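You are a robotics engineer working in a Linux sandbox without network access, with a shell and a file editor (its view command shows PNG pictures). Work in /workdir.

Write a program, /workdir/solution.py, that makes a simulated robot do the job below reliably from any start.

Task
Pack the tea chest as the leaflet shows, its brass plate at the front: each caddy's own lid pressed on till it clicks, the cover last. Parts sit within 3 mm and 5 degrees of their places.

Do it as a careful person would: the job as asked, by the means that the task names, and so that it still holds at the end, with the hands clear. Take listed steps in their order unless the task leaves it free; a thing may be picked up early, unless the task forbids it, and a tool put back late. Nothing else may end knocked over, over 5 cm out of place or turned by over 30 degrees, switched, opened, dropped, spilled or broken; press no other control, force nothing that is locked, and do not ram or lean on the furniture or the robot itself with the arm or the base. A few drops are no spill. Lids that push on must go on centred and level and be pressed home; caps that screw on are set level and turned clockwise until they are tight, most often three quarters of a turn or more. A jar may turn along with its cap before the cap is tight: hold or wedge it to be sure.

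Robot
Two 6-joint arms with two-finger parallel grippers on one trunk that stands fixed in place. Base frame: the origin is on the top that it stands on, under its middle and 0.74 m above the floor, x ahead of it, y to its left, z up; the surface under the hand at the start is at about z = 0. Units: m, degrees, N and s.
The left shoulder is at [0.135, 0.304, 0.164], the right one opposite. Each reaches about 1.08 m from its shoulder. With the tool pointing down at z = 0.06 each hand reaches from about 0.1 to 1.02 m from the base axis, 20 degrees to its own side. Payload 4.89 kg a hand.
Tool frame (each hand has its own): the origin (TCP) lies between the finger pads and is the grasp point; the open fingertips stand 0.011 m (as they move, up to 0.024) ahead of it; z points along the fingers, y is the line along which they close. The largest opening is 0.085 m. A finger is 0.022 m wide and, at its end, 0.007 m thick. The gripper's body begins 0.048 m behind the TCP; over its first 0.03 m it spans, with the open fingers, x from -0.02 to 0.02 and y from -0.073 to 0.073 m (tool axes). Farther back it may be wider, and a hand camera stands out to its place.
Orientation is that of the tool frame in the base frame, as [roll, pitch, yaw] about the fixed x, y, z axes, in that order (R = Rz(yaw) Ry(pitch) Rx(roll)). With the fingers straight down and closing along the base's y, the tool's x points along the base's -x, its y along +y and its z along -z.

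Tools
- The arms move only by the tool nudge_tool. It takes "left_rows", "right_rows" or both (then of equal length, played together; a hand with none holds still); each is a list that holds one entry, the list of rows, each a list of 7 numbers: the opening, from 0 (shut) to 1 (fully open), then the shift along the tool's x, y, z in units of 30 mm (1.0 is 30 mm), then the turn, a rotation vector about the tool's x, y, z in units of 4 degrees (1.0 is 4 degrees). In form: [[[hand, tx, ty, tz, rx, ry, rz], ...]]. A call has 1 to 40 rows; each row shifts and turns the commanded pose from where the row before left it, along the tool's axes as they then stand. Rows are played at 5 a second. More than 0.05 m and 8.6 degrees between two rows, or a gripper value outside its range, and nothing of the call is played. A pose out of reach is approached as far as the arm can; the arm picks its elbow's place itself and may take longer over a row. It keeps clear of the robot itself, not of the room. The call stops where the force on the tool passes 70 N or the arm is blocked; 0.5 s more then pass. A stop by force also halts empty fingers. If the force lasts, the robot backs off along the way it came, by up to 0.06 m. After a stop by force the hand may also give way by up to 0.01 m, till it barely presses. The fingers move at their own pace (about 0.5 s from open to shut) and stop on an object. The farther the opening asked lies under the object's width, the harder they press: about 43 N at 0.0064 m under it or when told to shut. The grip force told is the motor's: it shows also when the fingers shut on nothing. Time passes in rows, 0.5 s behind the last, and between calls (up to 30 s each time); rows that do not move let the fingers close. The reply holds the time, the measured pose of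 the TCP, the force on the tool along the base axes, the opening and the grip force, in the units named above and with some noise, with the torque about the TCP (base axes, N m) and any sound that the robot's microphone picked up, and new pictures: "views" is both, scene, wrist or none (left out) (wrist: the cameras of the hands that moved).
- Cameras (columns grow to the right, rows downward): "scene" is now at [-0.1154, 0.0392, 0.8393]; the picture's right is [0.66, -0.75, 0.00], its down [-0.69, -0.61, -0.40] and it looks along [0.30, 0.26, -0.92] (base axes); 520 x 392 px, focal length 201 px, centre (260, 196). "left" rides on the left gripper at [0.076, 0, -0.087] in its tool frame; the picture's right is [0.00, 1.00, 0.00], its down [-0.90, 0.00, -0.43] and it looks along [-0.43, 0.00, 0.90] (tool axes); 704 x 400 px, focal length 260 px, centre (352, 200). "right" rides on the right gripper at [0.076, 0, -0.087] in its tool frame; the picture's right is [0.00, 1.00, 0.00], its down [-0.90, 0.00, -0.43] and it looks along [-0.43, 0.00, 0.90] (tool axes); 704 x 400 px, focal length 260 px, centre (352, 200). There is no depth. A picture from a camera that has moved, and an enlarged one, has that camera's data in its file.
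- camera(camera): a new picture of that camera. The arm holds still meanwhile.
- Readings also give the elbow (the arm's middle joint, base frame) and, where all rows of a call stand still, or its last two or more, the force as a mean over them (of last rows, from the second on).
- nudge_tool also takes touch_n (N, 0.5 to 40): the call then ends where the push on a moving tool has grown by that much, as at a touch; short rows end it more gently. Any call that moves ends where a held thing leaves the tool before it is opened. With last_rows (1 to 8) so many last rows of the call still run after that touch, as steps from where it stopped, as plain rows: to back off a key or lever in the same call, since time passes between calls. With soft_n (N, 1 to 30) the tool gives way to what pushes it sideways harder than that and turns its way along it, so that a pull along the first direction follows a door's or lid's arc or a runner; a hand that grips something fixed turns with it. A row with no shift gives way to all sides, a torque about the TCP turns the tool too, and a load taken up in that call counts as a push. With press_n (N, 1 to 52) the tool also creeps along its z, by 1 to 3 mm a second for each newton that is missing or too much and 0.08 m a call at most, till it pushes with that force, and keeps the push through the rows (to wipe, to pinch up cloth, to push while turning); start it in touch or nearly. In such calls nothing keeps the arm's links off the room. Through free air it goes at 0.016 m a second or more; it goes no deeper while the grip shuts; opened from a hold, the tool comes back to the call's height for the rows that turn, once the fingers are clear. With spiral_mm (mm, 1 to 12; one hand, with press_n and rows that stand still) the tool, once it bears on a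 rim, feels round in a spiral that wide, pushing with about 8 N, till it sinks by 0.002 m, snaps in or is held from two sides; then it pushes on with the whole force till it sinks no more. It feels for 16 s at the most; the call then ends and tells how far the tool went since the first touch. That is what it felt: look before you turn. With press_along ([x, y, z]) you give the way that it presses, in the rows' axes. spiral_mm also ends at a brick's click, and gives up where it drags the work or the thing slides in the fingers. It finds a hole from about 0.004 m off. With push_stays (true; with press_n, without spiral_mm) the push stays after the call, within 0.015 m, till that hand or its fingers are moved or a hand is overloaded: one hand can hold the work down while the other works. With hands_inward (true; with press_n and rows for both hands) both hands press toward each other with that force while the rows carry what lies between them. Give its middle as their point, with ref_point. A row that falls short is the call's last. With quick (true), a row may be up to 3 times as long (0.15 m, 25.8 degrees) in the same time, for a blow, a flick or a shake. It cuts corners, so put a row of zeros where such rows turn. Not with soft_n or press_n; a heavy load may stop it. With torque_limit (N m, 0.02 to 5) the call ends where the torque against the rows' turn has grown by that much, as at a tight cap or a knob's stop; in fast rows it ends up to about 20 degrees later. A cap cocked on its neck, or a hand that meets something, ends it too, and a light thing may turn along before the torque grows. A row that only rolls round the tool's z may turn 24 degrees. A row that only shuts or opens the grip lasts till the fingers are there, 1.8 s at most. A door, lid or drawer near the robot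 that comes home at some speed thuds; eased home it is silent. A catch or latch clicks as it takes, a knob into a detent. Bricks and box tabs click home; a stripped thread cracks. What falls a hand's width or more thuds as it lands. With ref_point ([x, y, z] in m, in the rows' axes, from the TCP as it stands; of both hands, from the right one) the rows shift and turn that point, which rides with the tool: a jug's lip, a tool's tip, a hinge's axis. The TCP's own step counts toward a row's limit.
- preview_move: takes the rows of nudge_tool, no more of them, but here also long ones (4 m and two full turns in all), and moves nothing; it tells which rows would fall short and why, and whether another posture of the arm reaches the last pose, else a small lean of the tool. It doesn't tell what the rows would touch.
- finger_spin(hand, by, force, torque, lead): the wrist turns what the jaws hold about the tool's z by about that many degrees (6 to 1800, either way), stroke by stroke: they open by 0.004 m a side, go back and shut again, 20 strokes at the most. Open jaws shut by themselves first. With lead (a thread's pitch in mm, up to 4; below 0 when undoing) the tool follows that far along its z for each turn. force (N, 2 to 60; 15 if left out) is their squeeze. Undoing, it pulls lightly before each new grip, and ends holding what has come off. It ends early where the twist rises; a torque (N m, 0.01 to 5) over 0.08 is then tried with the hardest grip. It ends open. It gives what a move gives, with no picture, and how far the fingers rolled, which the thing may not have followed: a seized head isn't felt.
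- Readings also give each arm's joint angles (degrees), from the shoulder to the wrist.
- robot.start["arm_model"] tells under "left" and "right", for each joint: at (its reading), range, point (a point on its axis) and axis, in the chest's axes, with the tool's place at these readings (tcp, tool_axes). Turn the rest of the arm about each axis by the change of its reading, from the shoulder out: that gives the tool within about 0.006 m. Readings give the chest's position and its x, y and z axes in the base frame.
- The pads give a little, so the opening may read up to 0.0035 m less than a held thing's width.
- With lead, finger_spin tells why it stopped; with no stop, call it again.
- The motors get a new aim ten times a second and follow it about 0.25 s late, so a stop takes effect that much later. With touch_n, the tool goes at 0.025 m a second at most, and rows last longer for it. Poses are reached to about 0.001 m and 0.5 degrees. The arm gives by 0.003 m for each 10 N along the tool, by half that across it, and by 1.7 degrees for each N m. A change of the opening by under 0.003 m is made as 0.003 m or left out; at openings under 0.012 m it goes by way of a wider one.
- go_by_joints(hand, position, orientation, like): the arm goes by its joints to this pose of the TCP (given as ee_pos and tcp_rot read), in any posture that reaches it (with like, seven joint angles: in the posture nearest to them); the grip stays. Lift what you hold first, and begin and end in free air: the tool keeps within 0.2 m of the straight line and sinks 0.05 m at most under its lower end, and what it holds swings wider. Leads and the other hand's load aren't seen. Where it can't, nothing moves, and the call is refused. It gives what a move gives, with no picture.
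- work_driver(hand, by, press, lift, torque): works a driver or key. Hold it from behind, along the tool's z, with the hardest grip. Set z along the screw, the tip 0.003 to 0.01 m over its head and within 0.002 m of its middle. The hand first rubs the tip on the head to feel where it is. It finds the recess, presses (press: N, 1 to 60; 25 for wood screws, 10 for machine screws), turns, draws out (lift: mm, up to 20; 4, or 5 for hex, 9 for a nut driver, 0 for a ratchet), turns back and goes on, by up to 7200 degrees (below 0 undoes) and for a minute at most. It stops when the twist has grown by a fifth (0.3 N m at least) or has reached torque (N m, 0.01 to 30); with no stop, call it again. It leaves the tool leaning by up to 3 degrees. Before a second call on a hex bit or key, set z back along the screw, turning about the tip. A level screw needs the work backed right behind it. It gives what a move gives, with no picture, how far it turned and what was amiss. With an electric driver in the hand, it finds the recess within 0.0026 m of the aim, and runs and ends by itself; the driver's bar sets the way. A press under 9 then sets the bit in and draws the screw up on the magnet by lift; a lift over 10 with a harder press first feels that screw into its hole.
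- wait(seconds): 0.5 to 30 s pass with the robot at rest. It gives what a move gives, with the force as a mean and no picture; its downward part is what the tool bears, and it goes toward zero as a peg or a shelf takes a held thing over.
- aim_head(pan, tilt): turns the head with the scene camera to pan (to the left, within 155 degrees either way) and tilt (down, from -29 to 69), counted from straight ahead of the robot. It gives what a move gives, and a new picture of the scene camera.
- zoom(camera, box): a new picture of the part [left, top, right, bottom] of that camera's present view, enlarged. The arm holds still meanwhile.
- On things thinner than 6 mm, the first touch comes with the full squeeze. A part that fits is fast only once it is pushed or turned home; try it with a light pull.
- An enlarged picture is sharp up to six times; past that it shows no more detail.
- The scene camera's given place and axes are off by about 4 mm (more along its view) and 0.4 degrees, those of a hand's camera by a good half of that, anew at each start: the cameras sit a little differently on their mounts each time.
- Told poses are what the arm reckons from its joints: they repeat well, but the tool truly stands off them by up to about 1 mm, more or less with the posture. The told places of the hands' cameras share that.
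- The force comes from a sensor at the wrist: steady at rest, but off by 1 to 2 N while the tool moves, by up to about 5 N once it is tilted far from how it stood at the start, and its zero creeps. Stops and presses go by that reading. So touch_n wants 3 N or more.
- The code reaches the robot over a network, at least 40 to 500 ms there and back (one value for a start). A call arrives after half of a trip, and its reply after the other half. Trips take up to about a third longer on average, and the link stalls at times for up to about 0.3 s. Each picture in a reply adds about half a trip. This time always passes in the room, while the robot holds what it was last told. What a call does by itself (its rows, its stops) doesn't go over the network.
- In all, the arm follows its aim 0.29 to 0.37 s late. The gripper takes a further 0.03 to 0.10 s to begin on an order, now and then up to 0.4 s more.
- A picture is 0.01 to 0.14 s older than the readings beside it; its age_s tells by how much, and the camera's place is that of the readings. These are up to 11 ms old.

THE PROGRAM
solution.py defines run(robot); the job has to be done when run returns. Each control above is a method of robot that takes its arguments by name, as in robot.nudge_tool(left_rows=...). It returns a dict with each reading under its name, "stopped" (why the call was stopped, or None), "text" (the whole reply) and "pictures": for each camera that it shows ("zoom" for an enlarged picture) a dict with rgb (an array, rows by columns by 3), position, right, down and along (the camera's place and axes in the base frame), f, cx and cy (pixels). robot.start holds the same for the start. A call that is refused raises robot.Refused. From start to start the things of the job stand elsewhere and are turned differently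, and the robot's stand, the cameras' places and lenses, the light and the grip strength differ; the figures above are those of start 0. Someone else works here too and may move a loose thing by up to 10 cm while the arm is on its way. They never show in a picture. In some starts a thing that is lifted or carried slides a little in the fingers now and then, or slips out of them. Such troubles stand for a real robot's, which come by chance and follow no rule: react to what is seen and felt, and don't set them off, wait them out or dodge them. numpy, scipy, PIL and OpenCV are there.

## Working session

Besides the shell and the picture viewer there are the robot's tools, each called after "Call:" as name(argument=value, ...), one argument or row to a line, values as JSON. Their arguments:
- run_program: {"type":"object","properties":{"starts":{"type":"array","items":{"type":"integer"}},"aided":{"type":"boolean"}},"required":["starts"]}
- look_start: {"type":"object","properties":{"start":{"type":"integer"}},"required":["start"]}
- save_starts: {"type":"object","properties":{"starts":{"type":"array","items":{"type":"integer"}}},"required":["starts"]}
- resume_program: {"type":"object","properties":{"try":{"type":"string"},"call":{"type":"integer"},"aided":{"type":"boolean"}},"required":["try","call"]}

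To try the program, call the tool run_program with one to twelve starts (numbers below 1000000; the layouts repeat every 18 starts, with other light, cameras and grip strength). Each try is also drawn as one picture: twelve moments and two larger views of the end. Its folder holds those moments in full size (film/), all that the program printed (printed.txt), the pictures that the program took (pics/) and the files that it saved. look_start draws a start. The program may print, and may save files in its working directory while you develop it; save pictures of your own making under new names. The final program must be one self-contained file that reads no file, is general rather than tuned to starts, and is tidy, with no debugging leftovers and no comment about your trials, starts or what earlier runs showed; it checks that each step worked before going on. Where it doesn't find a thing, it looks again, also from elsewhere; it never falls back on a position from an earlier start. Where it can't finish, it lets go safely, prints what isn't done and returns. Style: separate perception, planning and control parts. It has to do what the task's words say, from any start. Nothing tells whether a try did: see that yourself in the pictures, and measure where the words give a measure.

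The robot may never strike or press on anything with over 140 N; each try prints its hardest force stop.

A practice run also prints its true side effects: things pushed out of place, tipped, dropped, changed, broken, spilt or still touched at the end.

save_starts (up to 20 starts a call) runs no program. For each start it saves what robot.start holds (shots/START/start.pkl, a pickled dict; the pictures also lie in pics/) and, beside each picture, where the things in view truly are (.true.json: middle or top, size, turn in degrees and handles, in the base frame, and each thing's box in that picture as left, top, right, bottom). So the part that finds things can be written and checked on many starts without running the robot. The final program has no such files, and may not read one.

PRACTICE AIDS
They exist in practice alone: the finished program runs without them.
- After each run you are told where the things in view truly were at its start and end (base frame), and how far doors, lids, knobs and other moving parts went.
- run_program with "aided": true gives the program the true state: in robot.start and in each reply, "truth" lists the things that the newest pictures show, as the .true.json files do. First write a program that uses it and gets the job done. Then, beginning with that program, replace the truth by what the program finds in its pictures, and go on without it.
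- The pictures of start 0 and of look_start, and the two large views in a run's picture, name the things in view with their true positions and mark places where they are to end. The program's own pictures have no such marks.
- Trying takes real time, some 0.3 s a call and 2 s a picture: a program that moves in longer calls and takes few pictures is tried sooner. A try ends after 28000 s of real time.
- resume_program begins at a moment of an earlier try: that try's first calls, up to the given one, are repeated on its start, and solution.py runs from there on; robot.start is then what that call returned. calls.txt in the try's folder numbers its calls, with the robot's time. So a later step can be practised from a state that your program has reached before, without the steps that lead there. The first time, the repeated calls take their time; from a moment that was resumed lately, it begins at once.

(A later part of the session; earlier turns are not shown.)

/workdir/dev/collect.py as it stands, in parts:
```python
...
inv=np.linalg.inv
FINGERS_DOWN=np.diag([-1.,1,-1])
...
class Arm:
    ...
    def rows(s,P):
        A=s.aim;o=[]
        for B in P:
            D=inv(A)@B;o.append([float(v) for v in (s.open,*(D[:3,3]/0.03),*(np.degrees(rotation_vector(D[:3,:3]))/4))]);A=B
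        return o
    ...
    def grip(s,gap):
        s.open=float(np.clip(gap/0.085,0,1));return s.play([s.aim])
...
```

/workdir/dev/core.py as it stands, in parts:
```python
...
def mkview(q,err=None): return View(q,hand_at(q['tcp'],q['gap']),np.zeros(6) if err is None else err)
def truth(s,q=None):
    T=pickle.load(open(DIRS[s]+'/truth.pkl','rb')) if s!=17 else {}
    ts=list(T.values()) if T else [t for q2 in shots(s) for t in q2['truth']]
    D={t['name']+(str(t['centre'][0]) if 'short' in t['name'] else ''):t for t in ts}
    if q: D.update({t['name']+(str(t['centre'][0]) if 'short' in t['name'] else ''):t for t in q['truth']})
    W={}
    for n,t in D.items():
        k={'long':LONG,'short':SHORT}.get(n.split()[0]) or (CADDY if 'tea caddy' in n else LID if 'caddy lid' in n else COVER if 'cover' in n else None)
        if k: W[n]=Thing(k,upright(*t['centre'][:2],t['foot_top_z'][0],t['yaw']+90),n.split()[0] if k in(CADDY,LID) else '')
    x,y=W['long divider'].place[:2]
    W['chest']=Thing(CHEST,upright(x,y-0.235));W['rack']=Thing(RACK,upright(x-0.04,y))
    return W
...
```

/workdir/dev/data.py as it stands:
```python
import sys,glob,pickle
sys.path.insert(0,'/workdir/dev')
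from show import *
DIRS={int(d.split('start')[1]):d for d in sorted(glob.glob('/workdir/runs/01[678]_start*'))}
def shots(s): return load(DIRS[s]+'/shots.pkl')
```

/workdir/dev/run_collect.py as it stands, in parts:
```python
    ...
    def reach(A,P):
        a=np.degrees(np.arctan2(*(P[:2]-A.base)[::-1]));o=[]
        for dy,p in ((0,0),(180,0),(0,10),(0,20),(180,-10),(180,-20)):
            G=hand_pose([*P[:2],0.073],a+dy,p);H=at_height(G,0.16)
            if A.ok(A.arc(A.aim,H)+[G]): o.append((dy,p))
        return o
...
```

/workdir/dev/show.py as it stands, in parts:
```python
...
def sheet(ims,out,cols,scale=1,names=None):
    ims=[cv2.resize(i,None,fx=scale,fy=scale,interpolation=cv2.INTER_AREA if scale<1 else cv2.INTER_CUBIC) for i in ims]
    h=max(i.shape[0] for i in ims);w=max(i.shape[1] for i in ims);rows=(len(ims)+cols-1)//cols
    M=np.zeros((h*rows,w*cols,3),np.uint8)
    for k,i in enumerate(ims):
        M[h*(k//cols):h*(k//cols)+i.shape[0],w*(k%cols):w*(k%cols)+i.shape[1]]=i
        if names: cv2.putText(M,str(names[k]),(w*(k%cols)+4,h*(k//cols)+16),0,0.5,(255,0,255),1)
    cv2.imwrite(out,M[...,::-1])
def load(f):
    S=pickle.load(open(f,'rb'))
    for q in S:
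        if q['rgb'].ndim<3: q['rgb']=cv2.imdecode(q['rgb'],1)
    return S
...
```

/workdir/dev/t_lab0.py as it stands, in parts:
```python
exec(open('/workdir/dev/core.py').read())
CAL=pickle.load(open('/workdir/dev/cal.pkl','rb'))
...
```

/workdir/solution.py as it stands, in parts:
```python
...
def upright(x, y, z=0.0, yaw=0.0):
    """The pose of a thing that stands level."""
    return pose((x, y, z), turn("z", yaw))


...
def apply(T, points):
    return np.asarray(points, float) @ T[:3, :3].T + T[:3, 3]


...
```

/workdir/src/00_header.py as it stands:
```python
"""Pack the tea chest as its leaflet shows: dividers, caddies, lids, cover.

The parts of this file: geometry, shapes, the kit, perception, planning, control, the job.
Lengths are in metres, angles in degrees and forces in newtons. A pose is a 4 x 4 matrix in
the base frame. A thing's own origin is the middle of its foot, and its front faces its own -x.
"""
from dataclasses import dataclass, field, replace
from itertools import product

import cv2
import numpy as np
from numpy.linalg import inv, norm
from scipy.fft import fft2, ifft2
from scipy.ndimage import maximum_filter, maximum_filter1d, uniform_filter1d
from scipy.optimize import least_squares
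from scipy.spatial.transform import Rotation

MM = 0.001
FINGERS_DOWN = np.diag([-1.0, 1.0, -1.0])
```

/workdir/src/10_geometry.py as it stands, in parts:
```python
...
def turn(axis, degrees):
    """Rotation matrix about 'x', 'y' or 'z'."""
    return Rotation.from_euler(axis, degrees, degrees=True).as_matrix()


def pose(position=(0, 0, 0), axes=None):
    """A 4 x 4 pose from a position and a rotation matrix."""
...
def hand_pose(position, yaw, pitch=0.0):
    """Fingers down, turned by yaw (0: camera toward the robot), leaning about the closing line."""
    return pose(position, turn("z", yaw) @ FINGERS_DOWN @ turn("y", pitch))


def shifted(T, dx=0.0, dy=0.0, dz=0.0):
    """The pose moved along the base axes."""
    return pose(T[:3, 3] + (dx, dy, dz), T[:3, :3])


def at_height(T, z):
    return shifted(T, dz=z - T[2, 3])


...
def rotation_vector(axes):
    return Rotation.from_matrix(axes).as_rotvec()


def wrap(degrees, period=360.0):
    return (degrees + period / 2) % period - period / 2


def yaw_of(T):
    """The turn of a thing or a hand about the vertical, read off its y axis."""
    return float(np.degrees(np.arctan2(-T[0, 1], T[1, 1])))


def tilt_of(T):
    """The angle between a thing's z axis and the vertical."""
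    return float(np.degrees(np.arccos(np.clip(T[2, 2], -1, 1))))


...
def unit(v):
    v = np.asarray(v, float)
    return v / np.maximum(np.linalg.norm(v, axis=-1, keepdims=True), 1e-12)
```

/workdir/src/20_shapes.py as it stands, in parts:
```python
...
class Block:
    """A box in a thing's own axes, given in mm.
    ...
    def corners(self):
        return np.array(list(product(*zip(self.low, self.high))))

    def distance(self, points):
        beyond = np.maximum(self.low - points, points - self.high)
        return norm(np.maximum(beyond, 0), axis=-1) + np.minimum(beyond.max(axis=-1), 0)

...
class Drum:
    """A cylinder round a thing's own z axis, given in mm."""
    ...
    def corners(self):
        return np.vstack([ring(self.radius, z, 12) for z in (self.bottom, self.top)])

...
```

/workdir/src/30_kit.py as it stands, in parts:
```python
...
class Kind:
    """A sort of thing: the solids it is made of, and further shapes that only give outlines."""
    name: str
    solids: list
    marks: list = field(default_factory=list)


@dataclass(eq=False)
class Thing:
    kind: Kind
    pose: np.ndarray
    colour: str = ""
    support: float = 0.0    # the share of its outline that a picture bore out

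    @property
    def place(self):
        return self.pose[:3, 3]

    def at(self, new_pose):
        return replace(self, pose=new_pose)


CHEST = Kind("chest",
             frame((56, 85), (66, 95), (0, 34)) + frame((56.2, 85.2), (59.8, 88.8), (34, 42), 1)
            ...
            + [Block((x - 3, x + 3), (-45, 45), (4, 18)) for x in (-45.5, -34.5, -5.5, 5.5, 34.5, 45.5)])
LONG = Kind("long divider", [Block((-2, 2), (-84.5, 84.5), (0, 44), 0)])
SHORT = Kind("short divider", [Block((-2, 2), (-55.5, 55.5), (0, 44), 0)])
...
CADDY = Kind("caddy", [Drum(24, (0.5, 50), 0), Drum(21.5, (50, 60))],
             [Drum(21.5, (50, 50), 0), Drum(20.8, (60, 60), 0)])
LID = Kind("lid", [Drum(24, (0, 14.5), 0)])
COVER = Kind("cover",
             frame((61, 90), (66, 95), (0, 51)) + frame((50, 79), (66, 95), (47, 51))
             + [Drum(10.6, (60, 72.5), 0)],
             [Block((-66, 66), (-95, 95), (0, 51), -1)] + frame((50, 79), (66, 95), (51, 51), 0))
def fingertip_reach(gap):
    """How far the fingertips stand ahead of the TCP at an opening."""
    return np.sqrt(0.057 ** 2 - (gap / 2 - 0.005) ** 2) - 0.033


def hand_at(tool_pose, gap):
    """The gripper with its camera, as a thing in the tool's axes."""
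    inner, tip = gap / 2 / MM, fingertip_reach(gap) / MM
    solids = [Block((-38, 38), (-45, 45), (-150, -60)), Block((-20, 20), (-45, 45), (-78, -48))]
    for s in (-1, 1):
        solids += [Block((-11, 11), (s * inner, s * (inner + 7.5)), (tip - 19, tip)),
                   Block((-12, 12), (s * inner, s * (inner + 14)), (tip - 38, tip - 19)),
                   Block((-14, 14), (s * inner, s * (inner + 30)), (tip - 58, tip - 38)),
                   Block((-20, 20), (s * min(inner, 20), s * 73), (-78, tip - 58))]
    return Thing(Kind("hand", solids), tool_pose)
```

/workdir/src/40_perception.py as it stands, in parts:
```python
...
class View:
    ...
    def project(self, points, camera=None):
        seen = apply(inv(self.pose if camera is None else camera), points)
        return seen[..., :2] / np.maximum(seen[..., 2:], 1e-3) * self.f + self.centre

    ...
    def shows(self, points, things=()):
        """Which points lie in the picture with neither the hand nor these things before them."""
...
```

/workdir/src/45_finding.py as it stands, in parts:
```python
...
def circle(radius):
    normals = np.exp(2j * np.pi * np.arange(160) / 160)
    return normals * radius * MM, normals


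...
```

View /workdir/pics/a.png

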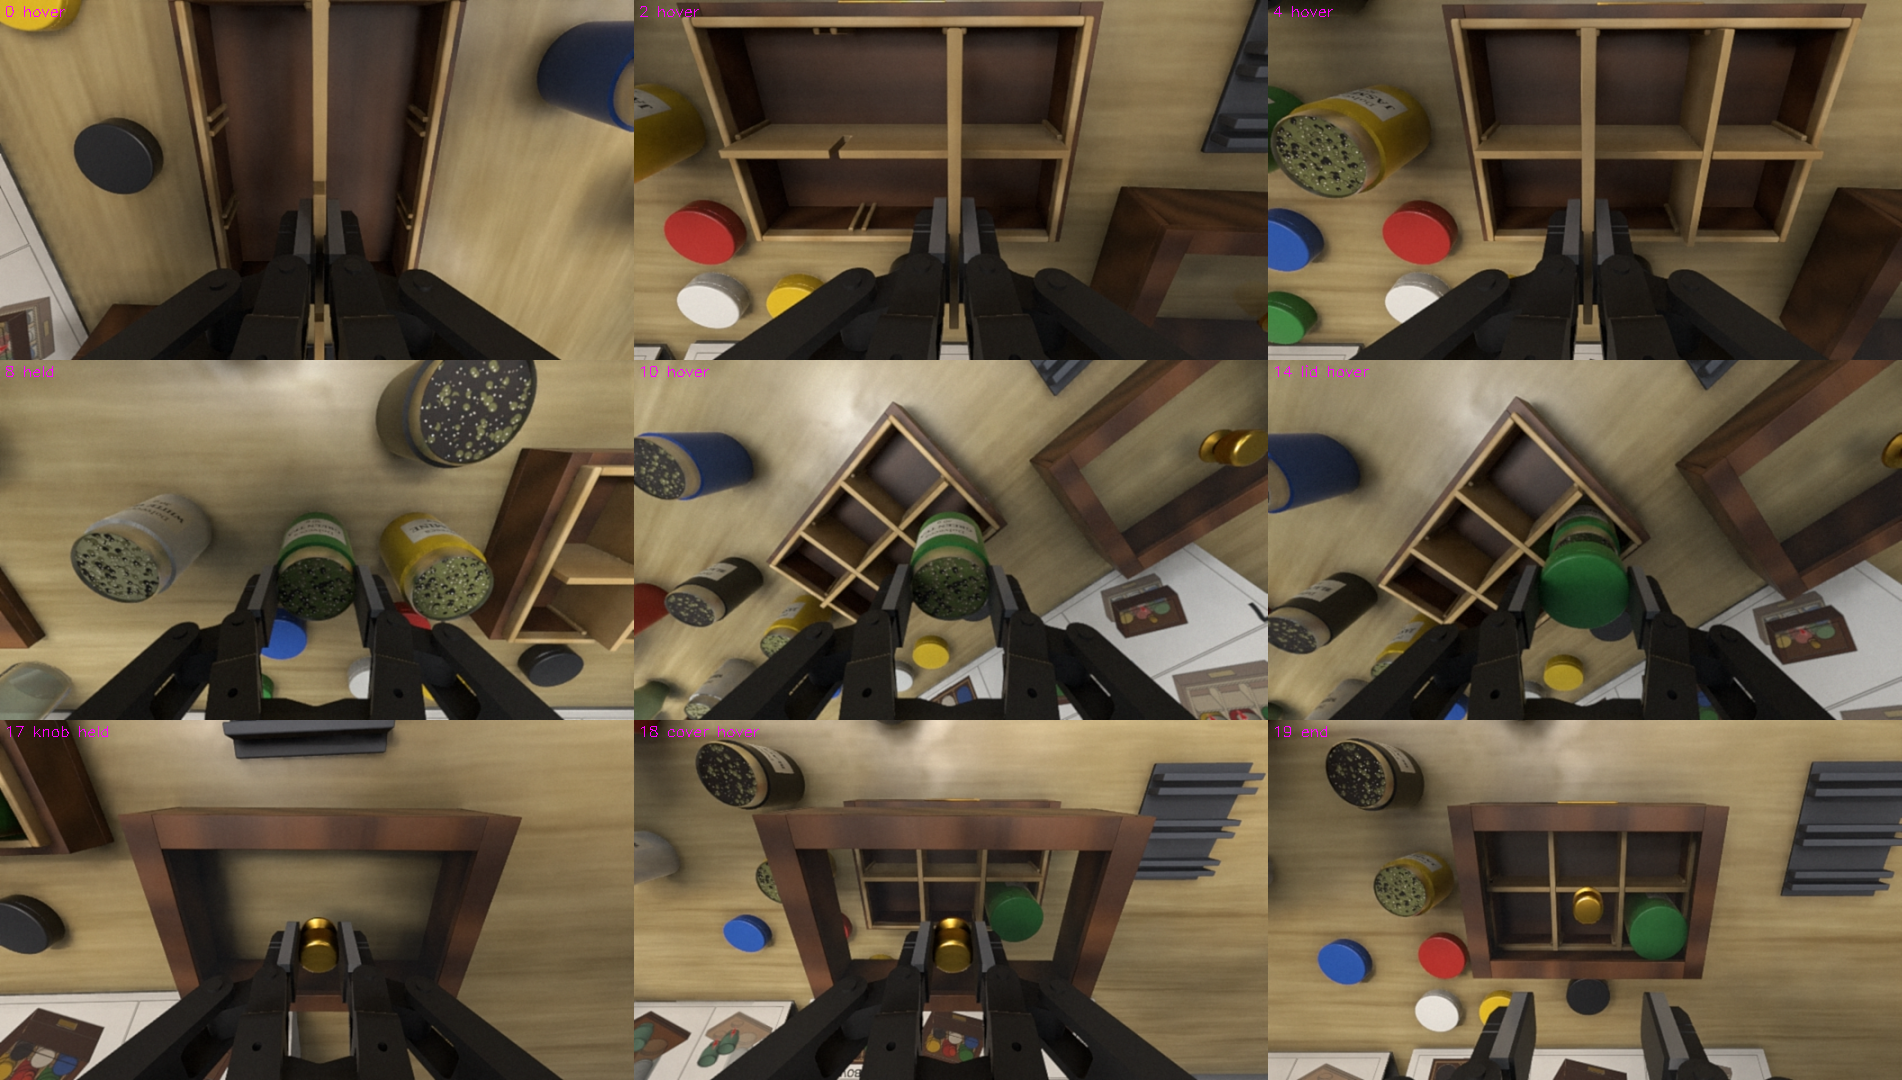

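```bash
cd /workdir
python3 - <<'EOF'
p='src/20_shapes.py';s=open(p).read()
s=s.replace('''    def distance(self, points):
        beyond = np.maximum(self.low - points''','''    def wireframe(self):
        """Points along the edges."""
        return np.vstack([np.linspace(a, b, 2 + int(norm(a - b) / (6 * MM)))
                          for a, b in combinations(self.corners(), 2) if np.count_nonzero(a - b) == 1])

    def distance(self, points):
        beyond = np.maximum(self.low - points''')
s=s.replace('''    def distance(self, points):
        beyond = np.stack(''','''    def wireframe(self):
        return self.corners()

    def distance(self, points):
        beyond = np.stack(''')
open(p,'w').write(s)
p='src/00_header.py';s=open(p).read()
s=s.replace("from itertools import product","from functools import cached_property, lru_cache\nfrom itertools import combinations, islice, product").replace("import least_squares","import least_squares, linear_sum_assignment")
open(p,'w').write(s)
p='src/30_kit.py';s=open(p).read()
s=s.replace('''    marks: list = field(default_factory=list)
''','''    marks: list = field(default_factory=list)

    @cached_property
    def points(self):
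        return np.vstack([solid.wireframe() for solid in self.solids])

    @cached_property
    def middle(self):
        return (self.points.min(axis=0) + self.points.max(axis=0)) / 2

    @cached_property
    def radius(self):
        return norm(self.points - self.middle, axis=1).max()
''')
s=s.replace('''    colour: str = ""
''','')
s=s.replace('''    def at(self, new_pose):''','''    @property
    def middle(self):
        return apply(self.pose, self.kind.middle)

    @property
    def points(self):
        return apply(self.pose, self.kind.points)

    def at(self, new_pose):''')
s=s.replace('''LONG = Kind("long divider", [Block((-2, 2), (-84.5, 84.5), (0, 44), 0)])''','''LONG = Kind("long divider", [Block((-2, 2), (-84.5, 84.5), (0, 44), 0)],
            [Block((-2, 2), (y - 2.3, y + 2.3), (44, 44), 0) for y in (-29, 29)])''')
i=s.index('def hand_at')
s=s[:i]+'''@lru_cache
def hand_kind(gap):
    """The gripper and its camera in the tool's axes, at an opening."""
    inner, tip = gap / 2 / MM, fingertip_reach(gap) / MM
    solids = [Block((-38, 38), (-45, 45), (-150, -60)), Block((-20, 20), (-45, 45), (-78, -48)),
              Block((38, 95), (-25, 25), (-125, -97))]
    for s in (-1, 1):
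        solids += [Block((-11, 11), (s * inner, s * (inner + 7.5)), (tip - 19, tip)),
                   Block((-12, 12), (s * inner, s * (inner + 14)), (tip - 38, tip - 19)),
                   Block((-14, 14), (s * inner, s * (inner + 30)), (tip - 58, tip - 38)),
                   Block((-20, 20), (s * min(inner, 20), s * 73), (-78, tip - 58))]
    return Kind("hand", solids)


def hand_at(tool_pose, gap):
    return Thing(hand_kind(round(gap, 3)), tool_pose)
'''
open(p,'w').write(s)
p='dev/core.py';s=open(p).read()
s=s.replace("if k: W[n]=Thing(k,upright(*t['centre'][:2],t['foot_top_z'][0],t['yaw']+90),n.split()[0] if k in(CADDY,LID) else '')","if k: W[n]=Thing(k,upright(*t['centre'][:2],t['foot_top_z'][0],t['yaw']+90));W[n].colour=n.split()[0]")
open(p,'w').write(s)
EOF
cat > dev/t.py <<'EOF'
exec(open('/workdir/dev/core.py').read())
S=load('/workdir/runs/014_start4/shots.pkl');ims=[]
for i in (0,8,12,17):
    q=S[i];v=mkview(q);im=q['rgb'].copy()
    ys,xs=np.mgrid[2:400:4,2:704:4];rays=np.stack([(xs-v.centre[0])/v.f,(ys-v.centre[1])/v.f,np.ones_like(xs)],-1).reshape(-1,3)
    m=v.shows(apply(v.pose,rays*0.3)).reshape(xs.shape)
    im=(im*1.5).clip(0,255).astype('u1');im[ys[~m],xs[~m]]=(0,255,255);ims.append(im)
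sheet(ims,'/workdir/pics/a.png',2,1.1)
print(S[8]['truth'][:3])
EOF
python3 dev/t.py
```

```text
[{'name': 'long divider', 'centre': [0.285, -0.015, 0.03], 'size': [0.169, 0.004, 0.044], 'yaw': -90.0, 'tilt': 0, 'foot_top_z': [0.008, 0.052]}, {'name': 'short divider', 'centre': [0.285, 0.013, 0.03], 'size': [0.111, 0.004, 0.044], 'yaw': 180.0, 'tilt': 0, 'foot_top_z': [0.008, 0.052]}, {'name': 'short divider', 'centre': [0.285, -0.044, 0.03], 'size': [0.111, 0.004, 0.044], 'yaw': 180.0, 'tilt': 0, 'foot_top_z': [0.008, 0.052]}]
```

View /workdir/pics/a.png

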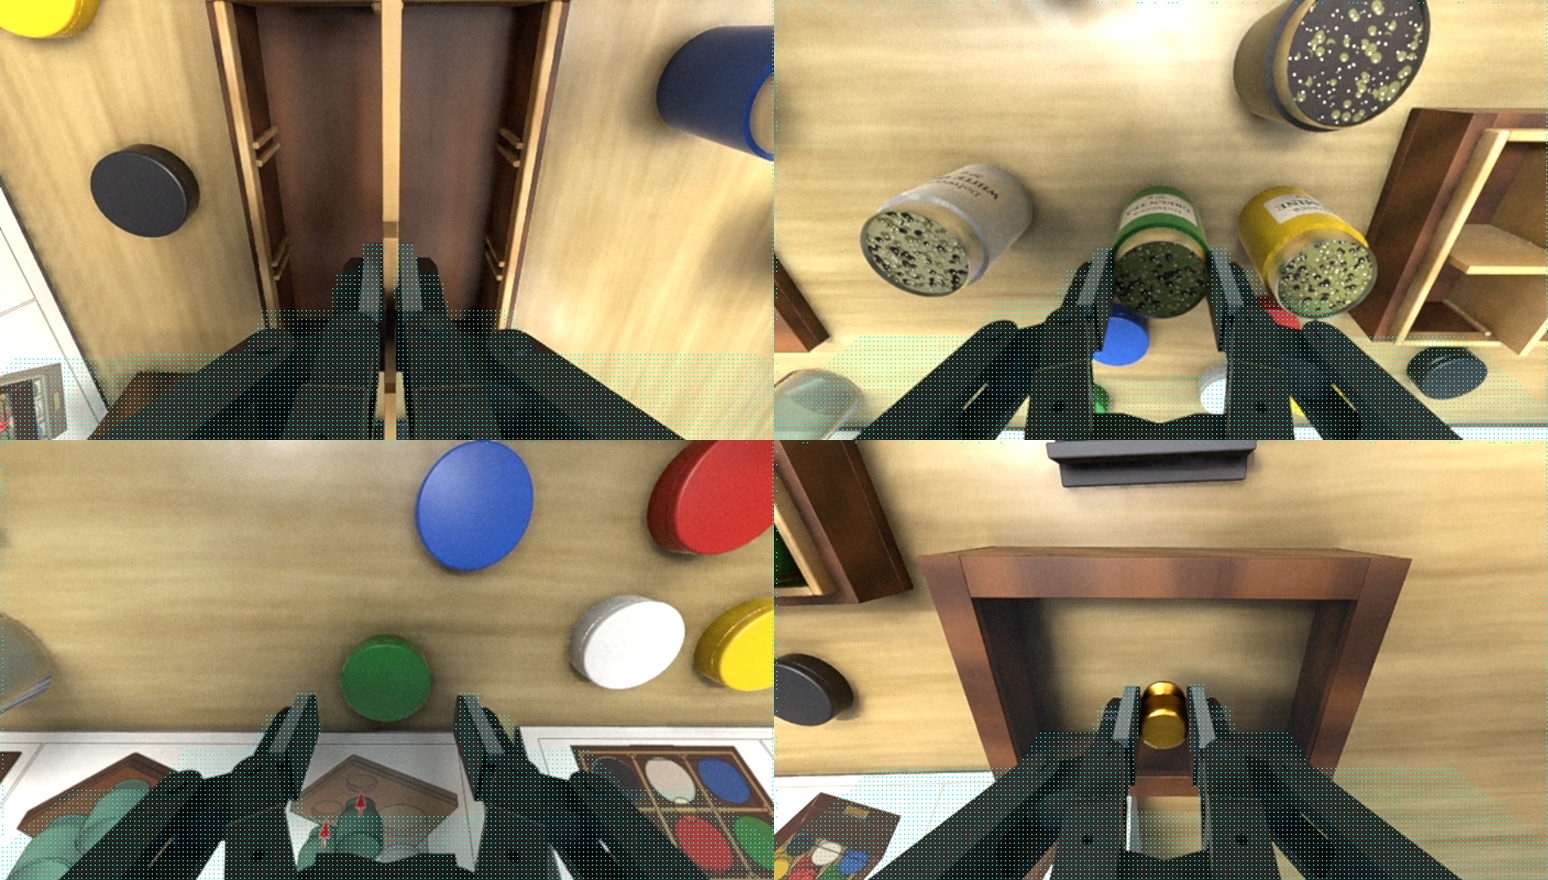

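```bash
cd /workdir && cat > dev/t.py <<'EOF'
exec(open('/workdir/dev/core.py').read())
S=load('/workdir/runs/014_start4/shots.pkl');ims=[]
for i,box in ((0,(270,200,440,330)),(12,(170,210,340,340))):
    q=S[i];v=mkview(q);k=5
    im=cv2.resize((255*(q['rgb']/255.)**0.5).astype('u1'),None,fx=k,fy=k,interpolation=cv2.INTER_CUBIC)
    g=q['gap']/2;tip=fingertip_reach(q['gap'])
    for h in (0,5,10,15,20,30,40):
        for t in (0,7,14,21,28):
            u=v.project(apply(q['tcp'],[0.011,-g-t*MM,tip-h*MM]));cv2.circle(im,tuple(np.rint((u+.5)*k).astype(int)),2,(0,255,255),-1)
    ims.append(im[box[1]*k:box[3]*k,box[0]*k:box[2]*k])
sheet(ims,'/workdir/pics/a.png',2,1)
EOF
python3 dev/t.py
```

```text
(no output)
```

View /workdir/pics/a.png

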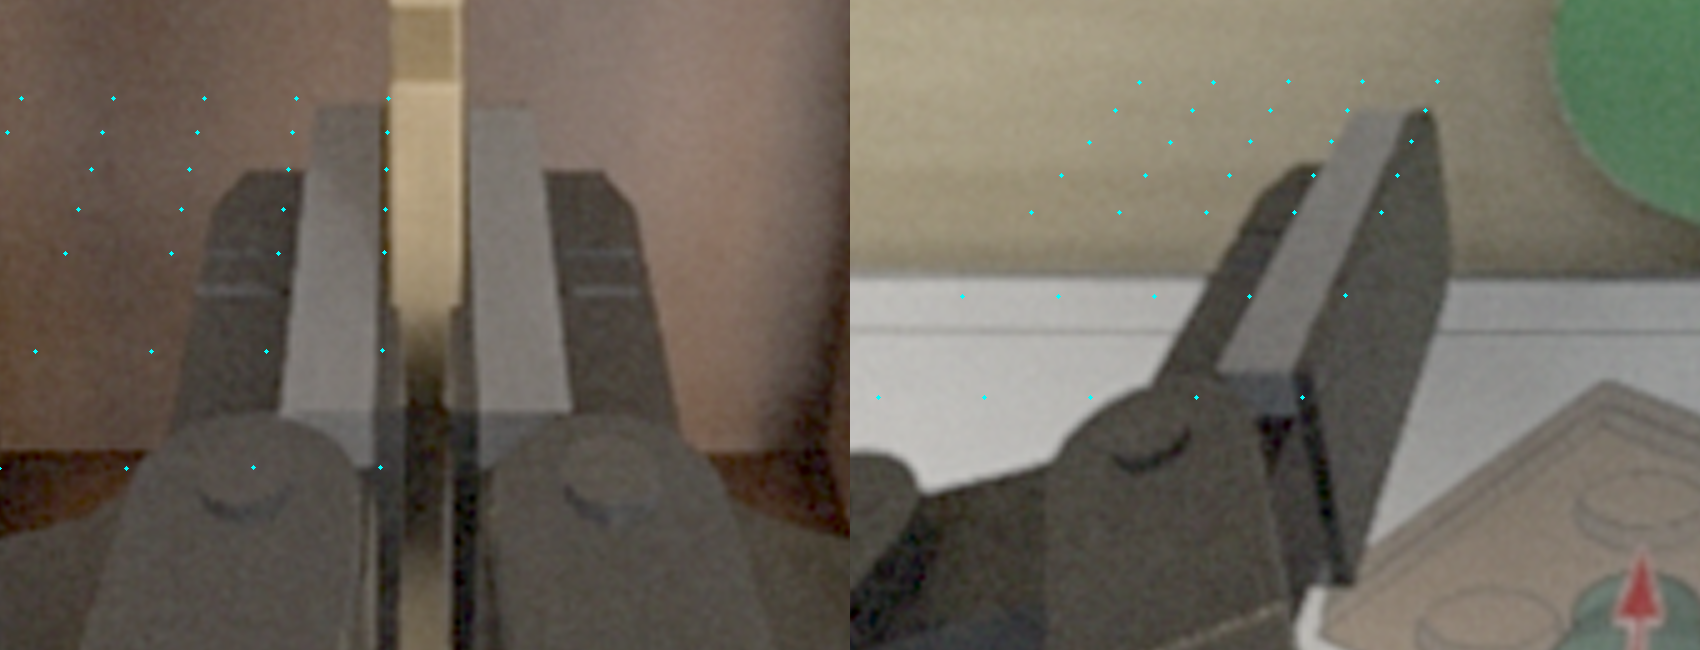

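```bash
cd /workdir && python3 - <<'EOF'
p='src/30_kit.py';s=open(p).read()
s=s.replace('''(inner + 7.5)), (tip - 19, tip)),
                   Block((-12, 12), (s * inner, s * (inner + 14)), (tip - 38, tip - 19)),''','''(inner + 7.5)), (tip - 38, tip)),
                   Block((-7.5, 7.5), (s * inner, s * (inner + 14)), (tip - 38, tip - 4)),''')
s+='''

# An arm's foot and the shoulder that swings round it, which lies along the own x axis.
SHOULDER = Kind("shoulder", [Drum(76, (0, 232)), Block((0, 205), (-62, 62), (100, 228))])
'''
open(p,'w').write(s)
EOF
cat > src/50_planning.py <<'EOF'


# ---------------------------------------------------------------- planning: what the leaflet shows

@dataclass(frozen=True, eq=False)
class Part:
    """One step of the leaflet: a thing and its seat in the chest's axes."""
    name: str
    kind: Kind
    seat: np.ndarray


FLOOR = 0.008
CELLS = {"green": (0.029, 0.058), "red": (0.029, 0.0), "yellow": (0.029, -0.058),
         "blue": (-0.029, 0.058), "white": (-0.029, 0.0), "black": (-0.029, -0.058)}
LEAFLET = [
    Part("long divider", LONG, upright(0, 0, FLOOR)),
    Part("first short divider", SHORT, upright(0, 0.029, FLOOR, 90)),
    Part("second short divider", SHORT, upright(0, -0.029, FLOOR, 90)),
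    *[Part(f"{colour} caddy", CADDY, upright(*cell, FLOOR)) for colour, cell in CELLS.items()],
    *[Part(f"{colour} lid", LID, upright(*cell, FLOOR + 0.05)) for colour, cell in CELLS.items()],
    Part("cover", COVER, upright(0, 0, 0.034)),
]


def same_looking_turns(kind):
    """The turns about its own z after which a thing looks as before."""
    return {CADDY: (0,), LID: range(0, 360, 45)}.get(kind, (0, 180))


# ---------------------------------------------------------------- planning: reach and routes

class Reach:
    """Where one arm stands, and which ways and poses suit it."""
    SIDESTEP = 0.127        # the wrist passes the foot's axis at this distance
    WRIST_BEHIND_TCP = 0.242
    RING = 0.29             # routes keep this far from the foot's axis

    def __init__(self, side):
        self.sign = 1 if side == "left" else -1
        self.foot = np.array([0.06, 0.42 * self.sign])

    def distance(self, point):
        return norm(point[:2] - self.foot)

    def wrist(self, tool):
        return tool[:3, 3] - self.WRIST_BEHIND_TCP * tool[:3, 2]

    def heading(self, tool):
        x, y = self.wrist(tool)[:2] - self.foot
        return np.degrees(np.arctan2(y, x) + self.sign * np.arcsin(min(1, self.SIDESTEP / np.hypot(x, y))))

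    def shoulder(self, tool):
        return Thing(SHOULDER, upright(*self.foot, 0, self.heading(tool) - 90 * self.sign))

    def unwound_yaw(self, tool):
        """The hand's yaw, counted so that the wrist passes no stop between two such values."""
        return self.heading(tool) + wrap(yaw_of(tool) - self.heading(tool))

    def strain(self, tool):
        """How awkward a pose is: 0 if it is easy, infinite if it is plainly out of reach."""
        stretch = self.distance(self.wrist(tool))
        wrist_turn = abs(self.unwound_yaw(tool) - self.heading(tool))
        if not 0.195 < stretch < 0.93 or wrist_turn > 168:
            return np.inf
        return 30 * max(0.26 - stretch, stretch - 0.84, 0) + max(wrist_turn - 140, 0) / 30

    def parked(self, bearing, distance):
        angle = self.sign * bearing
        return hand_pose((*self.foot, 0.36) + turn("z", angle)[:, 0] * distance, angle)

    def route(self, start, goal, height):
        """Legs of poses from start to goal, at that height or above and round the arm's own foot."""
        up, down = [at_height(end, max(end[2, 3], height)) for end in (start, goal)]
        out, back = [pose(self.off_foot(end[:3, 3]), end[:3, :3]) for end in (up, down)]
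        return [line(start, up), line(up, out), self.sweep(out, back), line(back, down), line(down, goal)]

    def off_foot(self, points):
        spokes = points[..., :2] - self.foot
        lengths = np.maximum(norm(spokes, axis=-1, keepdims=True), self.RING)
        return np.concatenate([self.foot + unit(spokes) * lengths, points[..., 2:]], axis=-1)

    def sweep(self, start, goal):
        track = self.off_foot(np.linspace(start[:3, 3], goal[:3, 3], 400))
        run = np.r_[0, np.cumsum(norm(np.diff(track, axis=0), axis=1) + 1e-9)]
        first, last = self.unwound_yaw(start), self.unwound_yaw(goal)
        lean = turn("z", -first) @ start[:3, :3]
        change = rotation_vector(lean.T @ turn("z", -last) @ goal[:3, :3])
        return [pose([np.interp(share * run[-1], run, column) for column in track.T],
                     turn("z", first + share * (last - first)) @ lean
                     @ Rotation.from_rotvec(share * change).as_matrix())
                for share in shares(run[-1], abs(last - first) + np.degrees(norm(change)))]


def shares(length, degrees):
    """How much of a move is done after each of its rows."""
    count = int(np.ceil(max(length / 0.044, degrees / 8) - 1e-4))
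    return np.arange(1, count + 1) / max(count, 1)


def line(start, goal):
    shift, change = goal[:3, 3] - start[:3, 3], rotation_vector(start[:3, :3].T @ goal[:3, :3])
    return [pose(start[:3, 3] + share * shift, start[:3, :3] @ Rotation.from_rotvec(share * change).as_matrix())
            for share in shares(norm(shift), np.degrees(norm(change)))]


def room(mover, obstacles):
    """The least distance between a thing and the obstacles, counted up to 2 cm."""
    least, points = 0.02, mover.points
    for obstacle in obstacles:
        near = points[norm(points - obstacle.middle, axis=1) < obstacle.kind.radius + least]
        if len(near):
            own = apply(inv(obstacle.pose), near)
            least = min(least, *(solid.distance(own).min() for solid in obstacle.kind.solids))
    return least


def awkwardness(tool):
    """A hand is best held upright with its camera toward the robot, away from unknown things."""
    return tilt_of(tool @ pose(axes=FINGERS_DOWN)) / 12 + (wrap(yaw_of(tool)) / 100) ** 2


# ---------------------------------------------------------------- planning: where to look from

HAND_CAMERA = np.array([0.076, 0.0, -0.087])
LINE_OF_SIGHT = turn("y", -23)[:, 2]
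TRAVEL_HEIGHT = 0.15


def viewpoints(reach, point, distance=0.24, yaw=0.0):
    """Tool poses from which the hand's camera sees a point, those nearest to this yaw first."""
    def cost(tool):
        return reach.strain(tool) + awkwardness(shifted(upright(0, 0, 0, -yaw) @ tool))

    tools = [hand_pose(point, yaw + aside, lean) @ pose(-HAND_CAMERA - distance * LINE_OF_SIGHT)
             for aside in range(-180, 180, 30) for lean in (0, -15, 15)]
    return sorted((tool for tool in tools if np.isfinite(cost(tool)) and tool[2, 3] > 0.125), key=cost)


# ---------------------------------------------------------------- planning: grips and carries

@dataclass(frozen=True, eq=False)
class Grip:
    """The tool's pose in a thing's axes, and the width that the fingers close on."""
    tool: np.ndarray
    width: float
    cost: float

    @property
    def wide_opening(self):
        return self.width + 0.018

    @property
    def narrow_opening(self):
        return max(self.width + 0.006, 0.015)


def grips_at(tip_height, width, spins, leans, offsets=(0.0,), cost=0.0):
    """Grips whose fingertips reach down to a height on the thing, at offsets along its own y."""
    return [Grip(hand_pose((0, offset, tip_height + 0.011 * np.sin(np.radians(abs(lean)))), spin, lean)
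                 @ pose((0, 0, -fingertip_reach(width))), width, cost + 15 * abs(offset))
            for spin, lean, offset in product(spins, leans, offsets)]


ALL_ROUND, CROSSWISE, SLIGHT = range(0, 360, 15), (-90, 90), (0, -10, 10, -20, 20)
GRIPS = {
    LONG: grips_at(0.017, 0.004, CROSSWISE, SLIGHT, (0, -0.048, 0.048)),
    SHORT: grips_at(0.017, 0.004, CROSSWISE, SLIGHT, (-0.02, 0.02, -0.032, 0.032)),
    CADDY: (grips_at(0.0522, 0.043, ALL_ROUND, SLIGHT)
            + grips_at(0.028, 0.048, ALL_ROUND, (0, -15, 15, -30, 30, -45, 45), cost=1)),
    LID: grips_at(0.003, 0.048, ALL_ROUND, SLIGHT),
    COVER: grips_at(0.057, 0.022, ALL_ROUND, SLIGHT),
}
CARRY_CLEARANCE = 0.085     # of a carried thing's foot above the table
LEAST_ROOM = 0.002


@dataclass(frozen=True, eq=False)
class Carry:
    """A way to move a thing: its grip, the tool's pose at the pick, and the thing's pose at the end."""
    grip: Grip
    pick: np.ndarray
    goal: np.ndarray

    @property
    def drop(self):
        return self.goal @ self.grip.tool

    @property
    def height(self):
        return CARRY_CLEARANCE + self.grip.tool[2, 3]


def carries(reach, thing, goals, obstacles):
    """The ways for an arm to take a thing to one of the goals without touching others, best first."""
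    costs = {}

    def pose_cost(tool, opening):
        key = (np.round(tool, 4) + 0.0).tobytes(), opening
        if key not in costs:
            costs[key] = reach.strain(tool) + awkwardness(tool)
            if np.isfinite(costs[key]):
                spare = room(hand_at(tool, opening), [*obstacles, reach.shoulder(tool)])
                costs[key] += max(0.008 - spare, 0) / 0.002 if spare > LEAST_ROOM else np.inf
        return costs[key]

    def cost(carry):
        picking = carry.grip.cost + pose_cost(carry.pick, carry.grip.wide_opening)
        return picking + pose_cost(carry.drop, carry.grip.narrow_opening) if np.isfinite(picking) else picking

    def load_clears_shoulder(carry):
        legs = reach.route(carry.pick, carry.drop, carry.height)
        return all(room(thing.at(tool @ inv(carry.grip.tool)), [reach.shoulder(tool)]) > 0.008
                   for leg in legs for tool in leg[::-2])

    options = [Carry(grip, thing.pose @ grip.tool, goal) for grip in GRIPS[thing.kind] for goal in goals]
    return filter(load_clears_shoulder, sorted((c for c in options if np.isfinite(cost(c))), key=cost))
EOF
```

```text
(no output)
```

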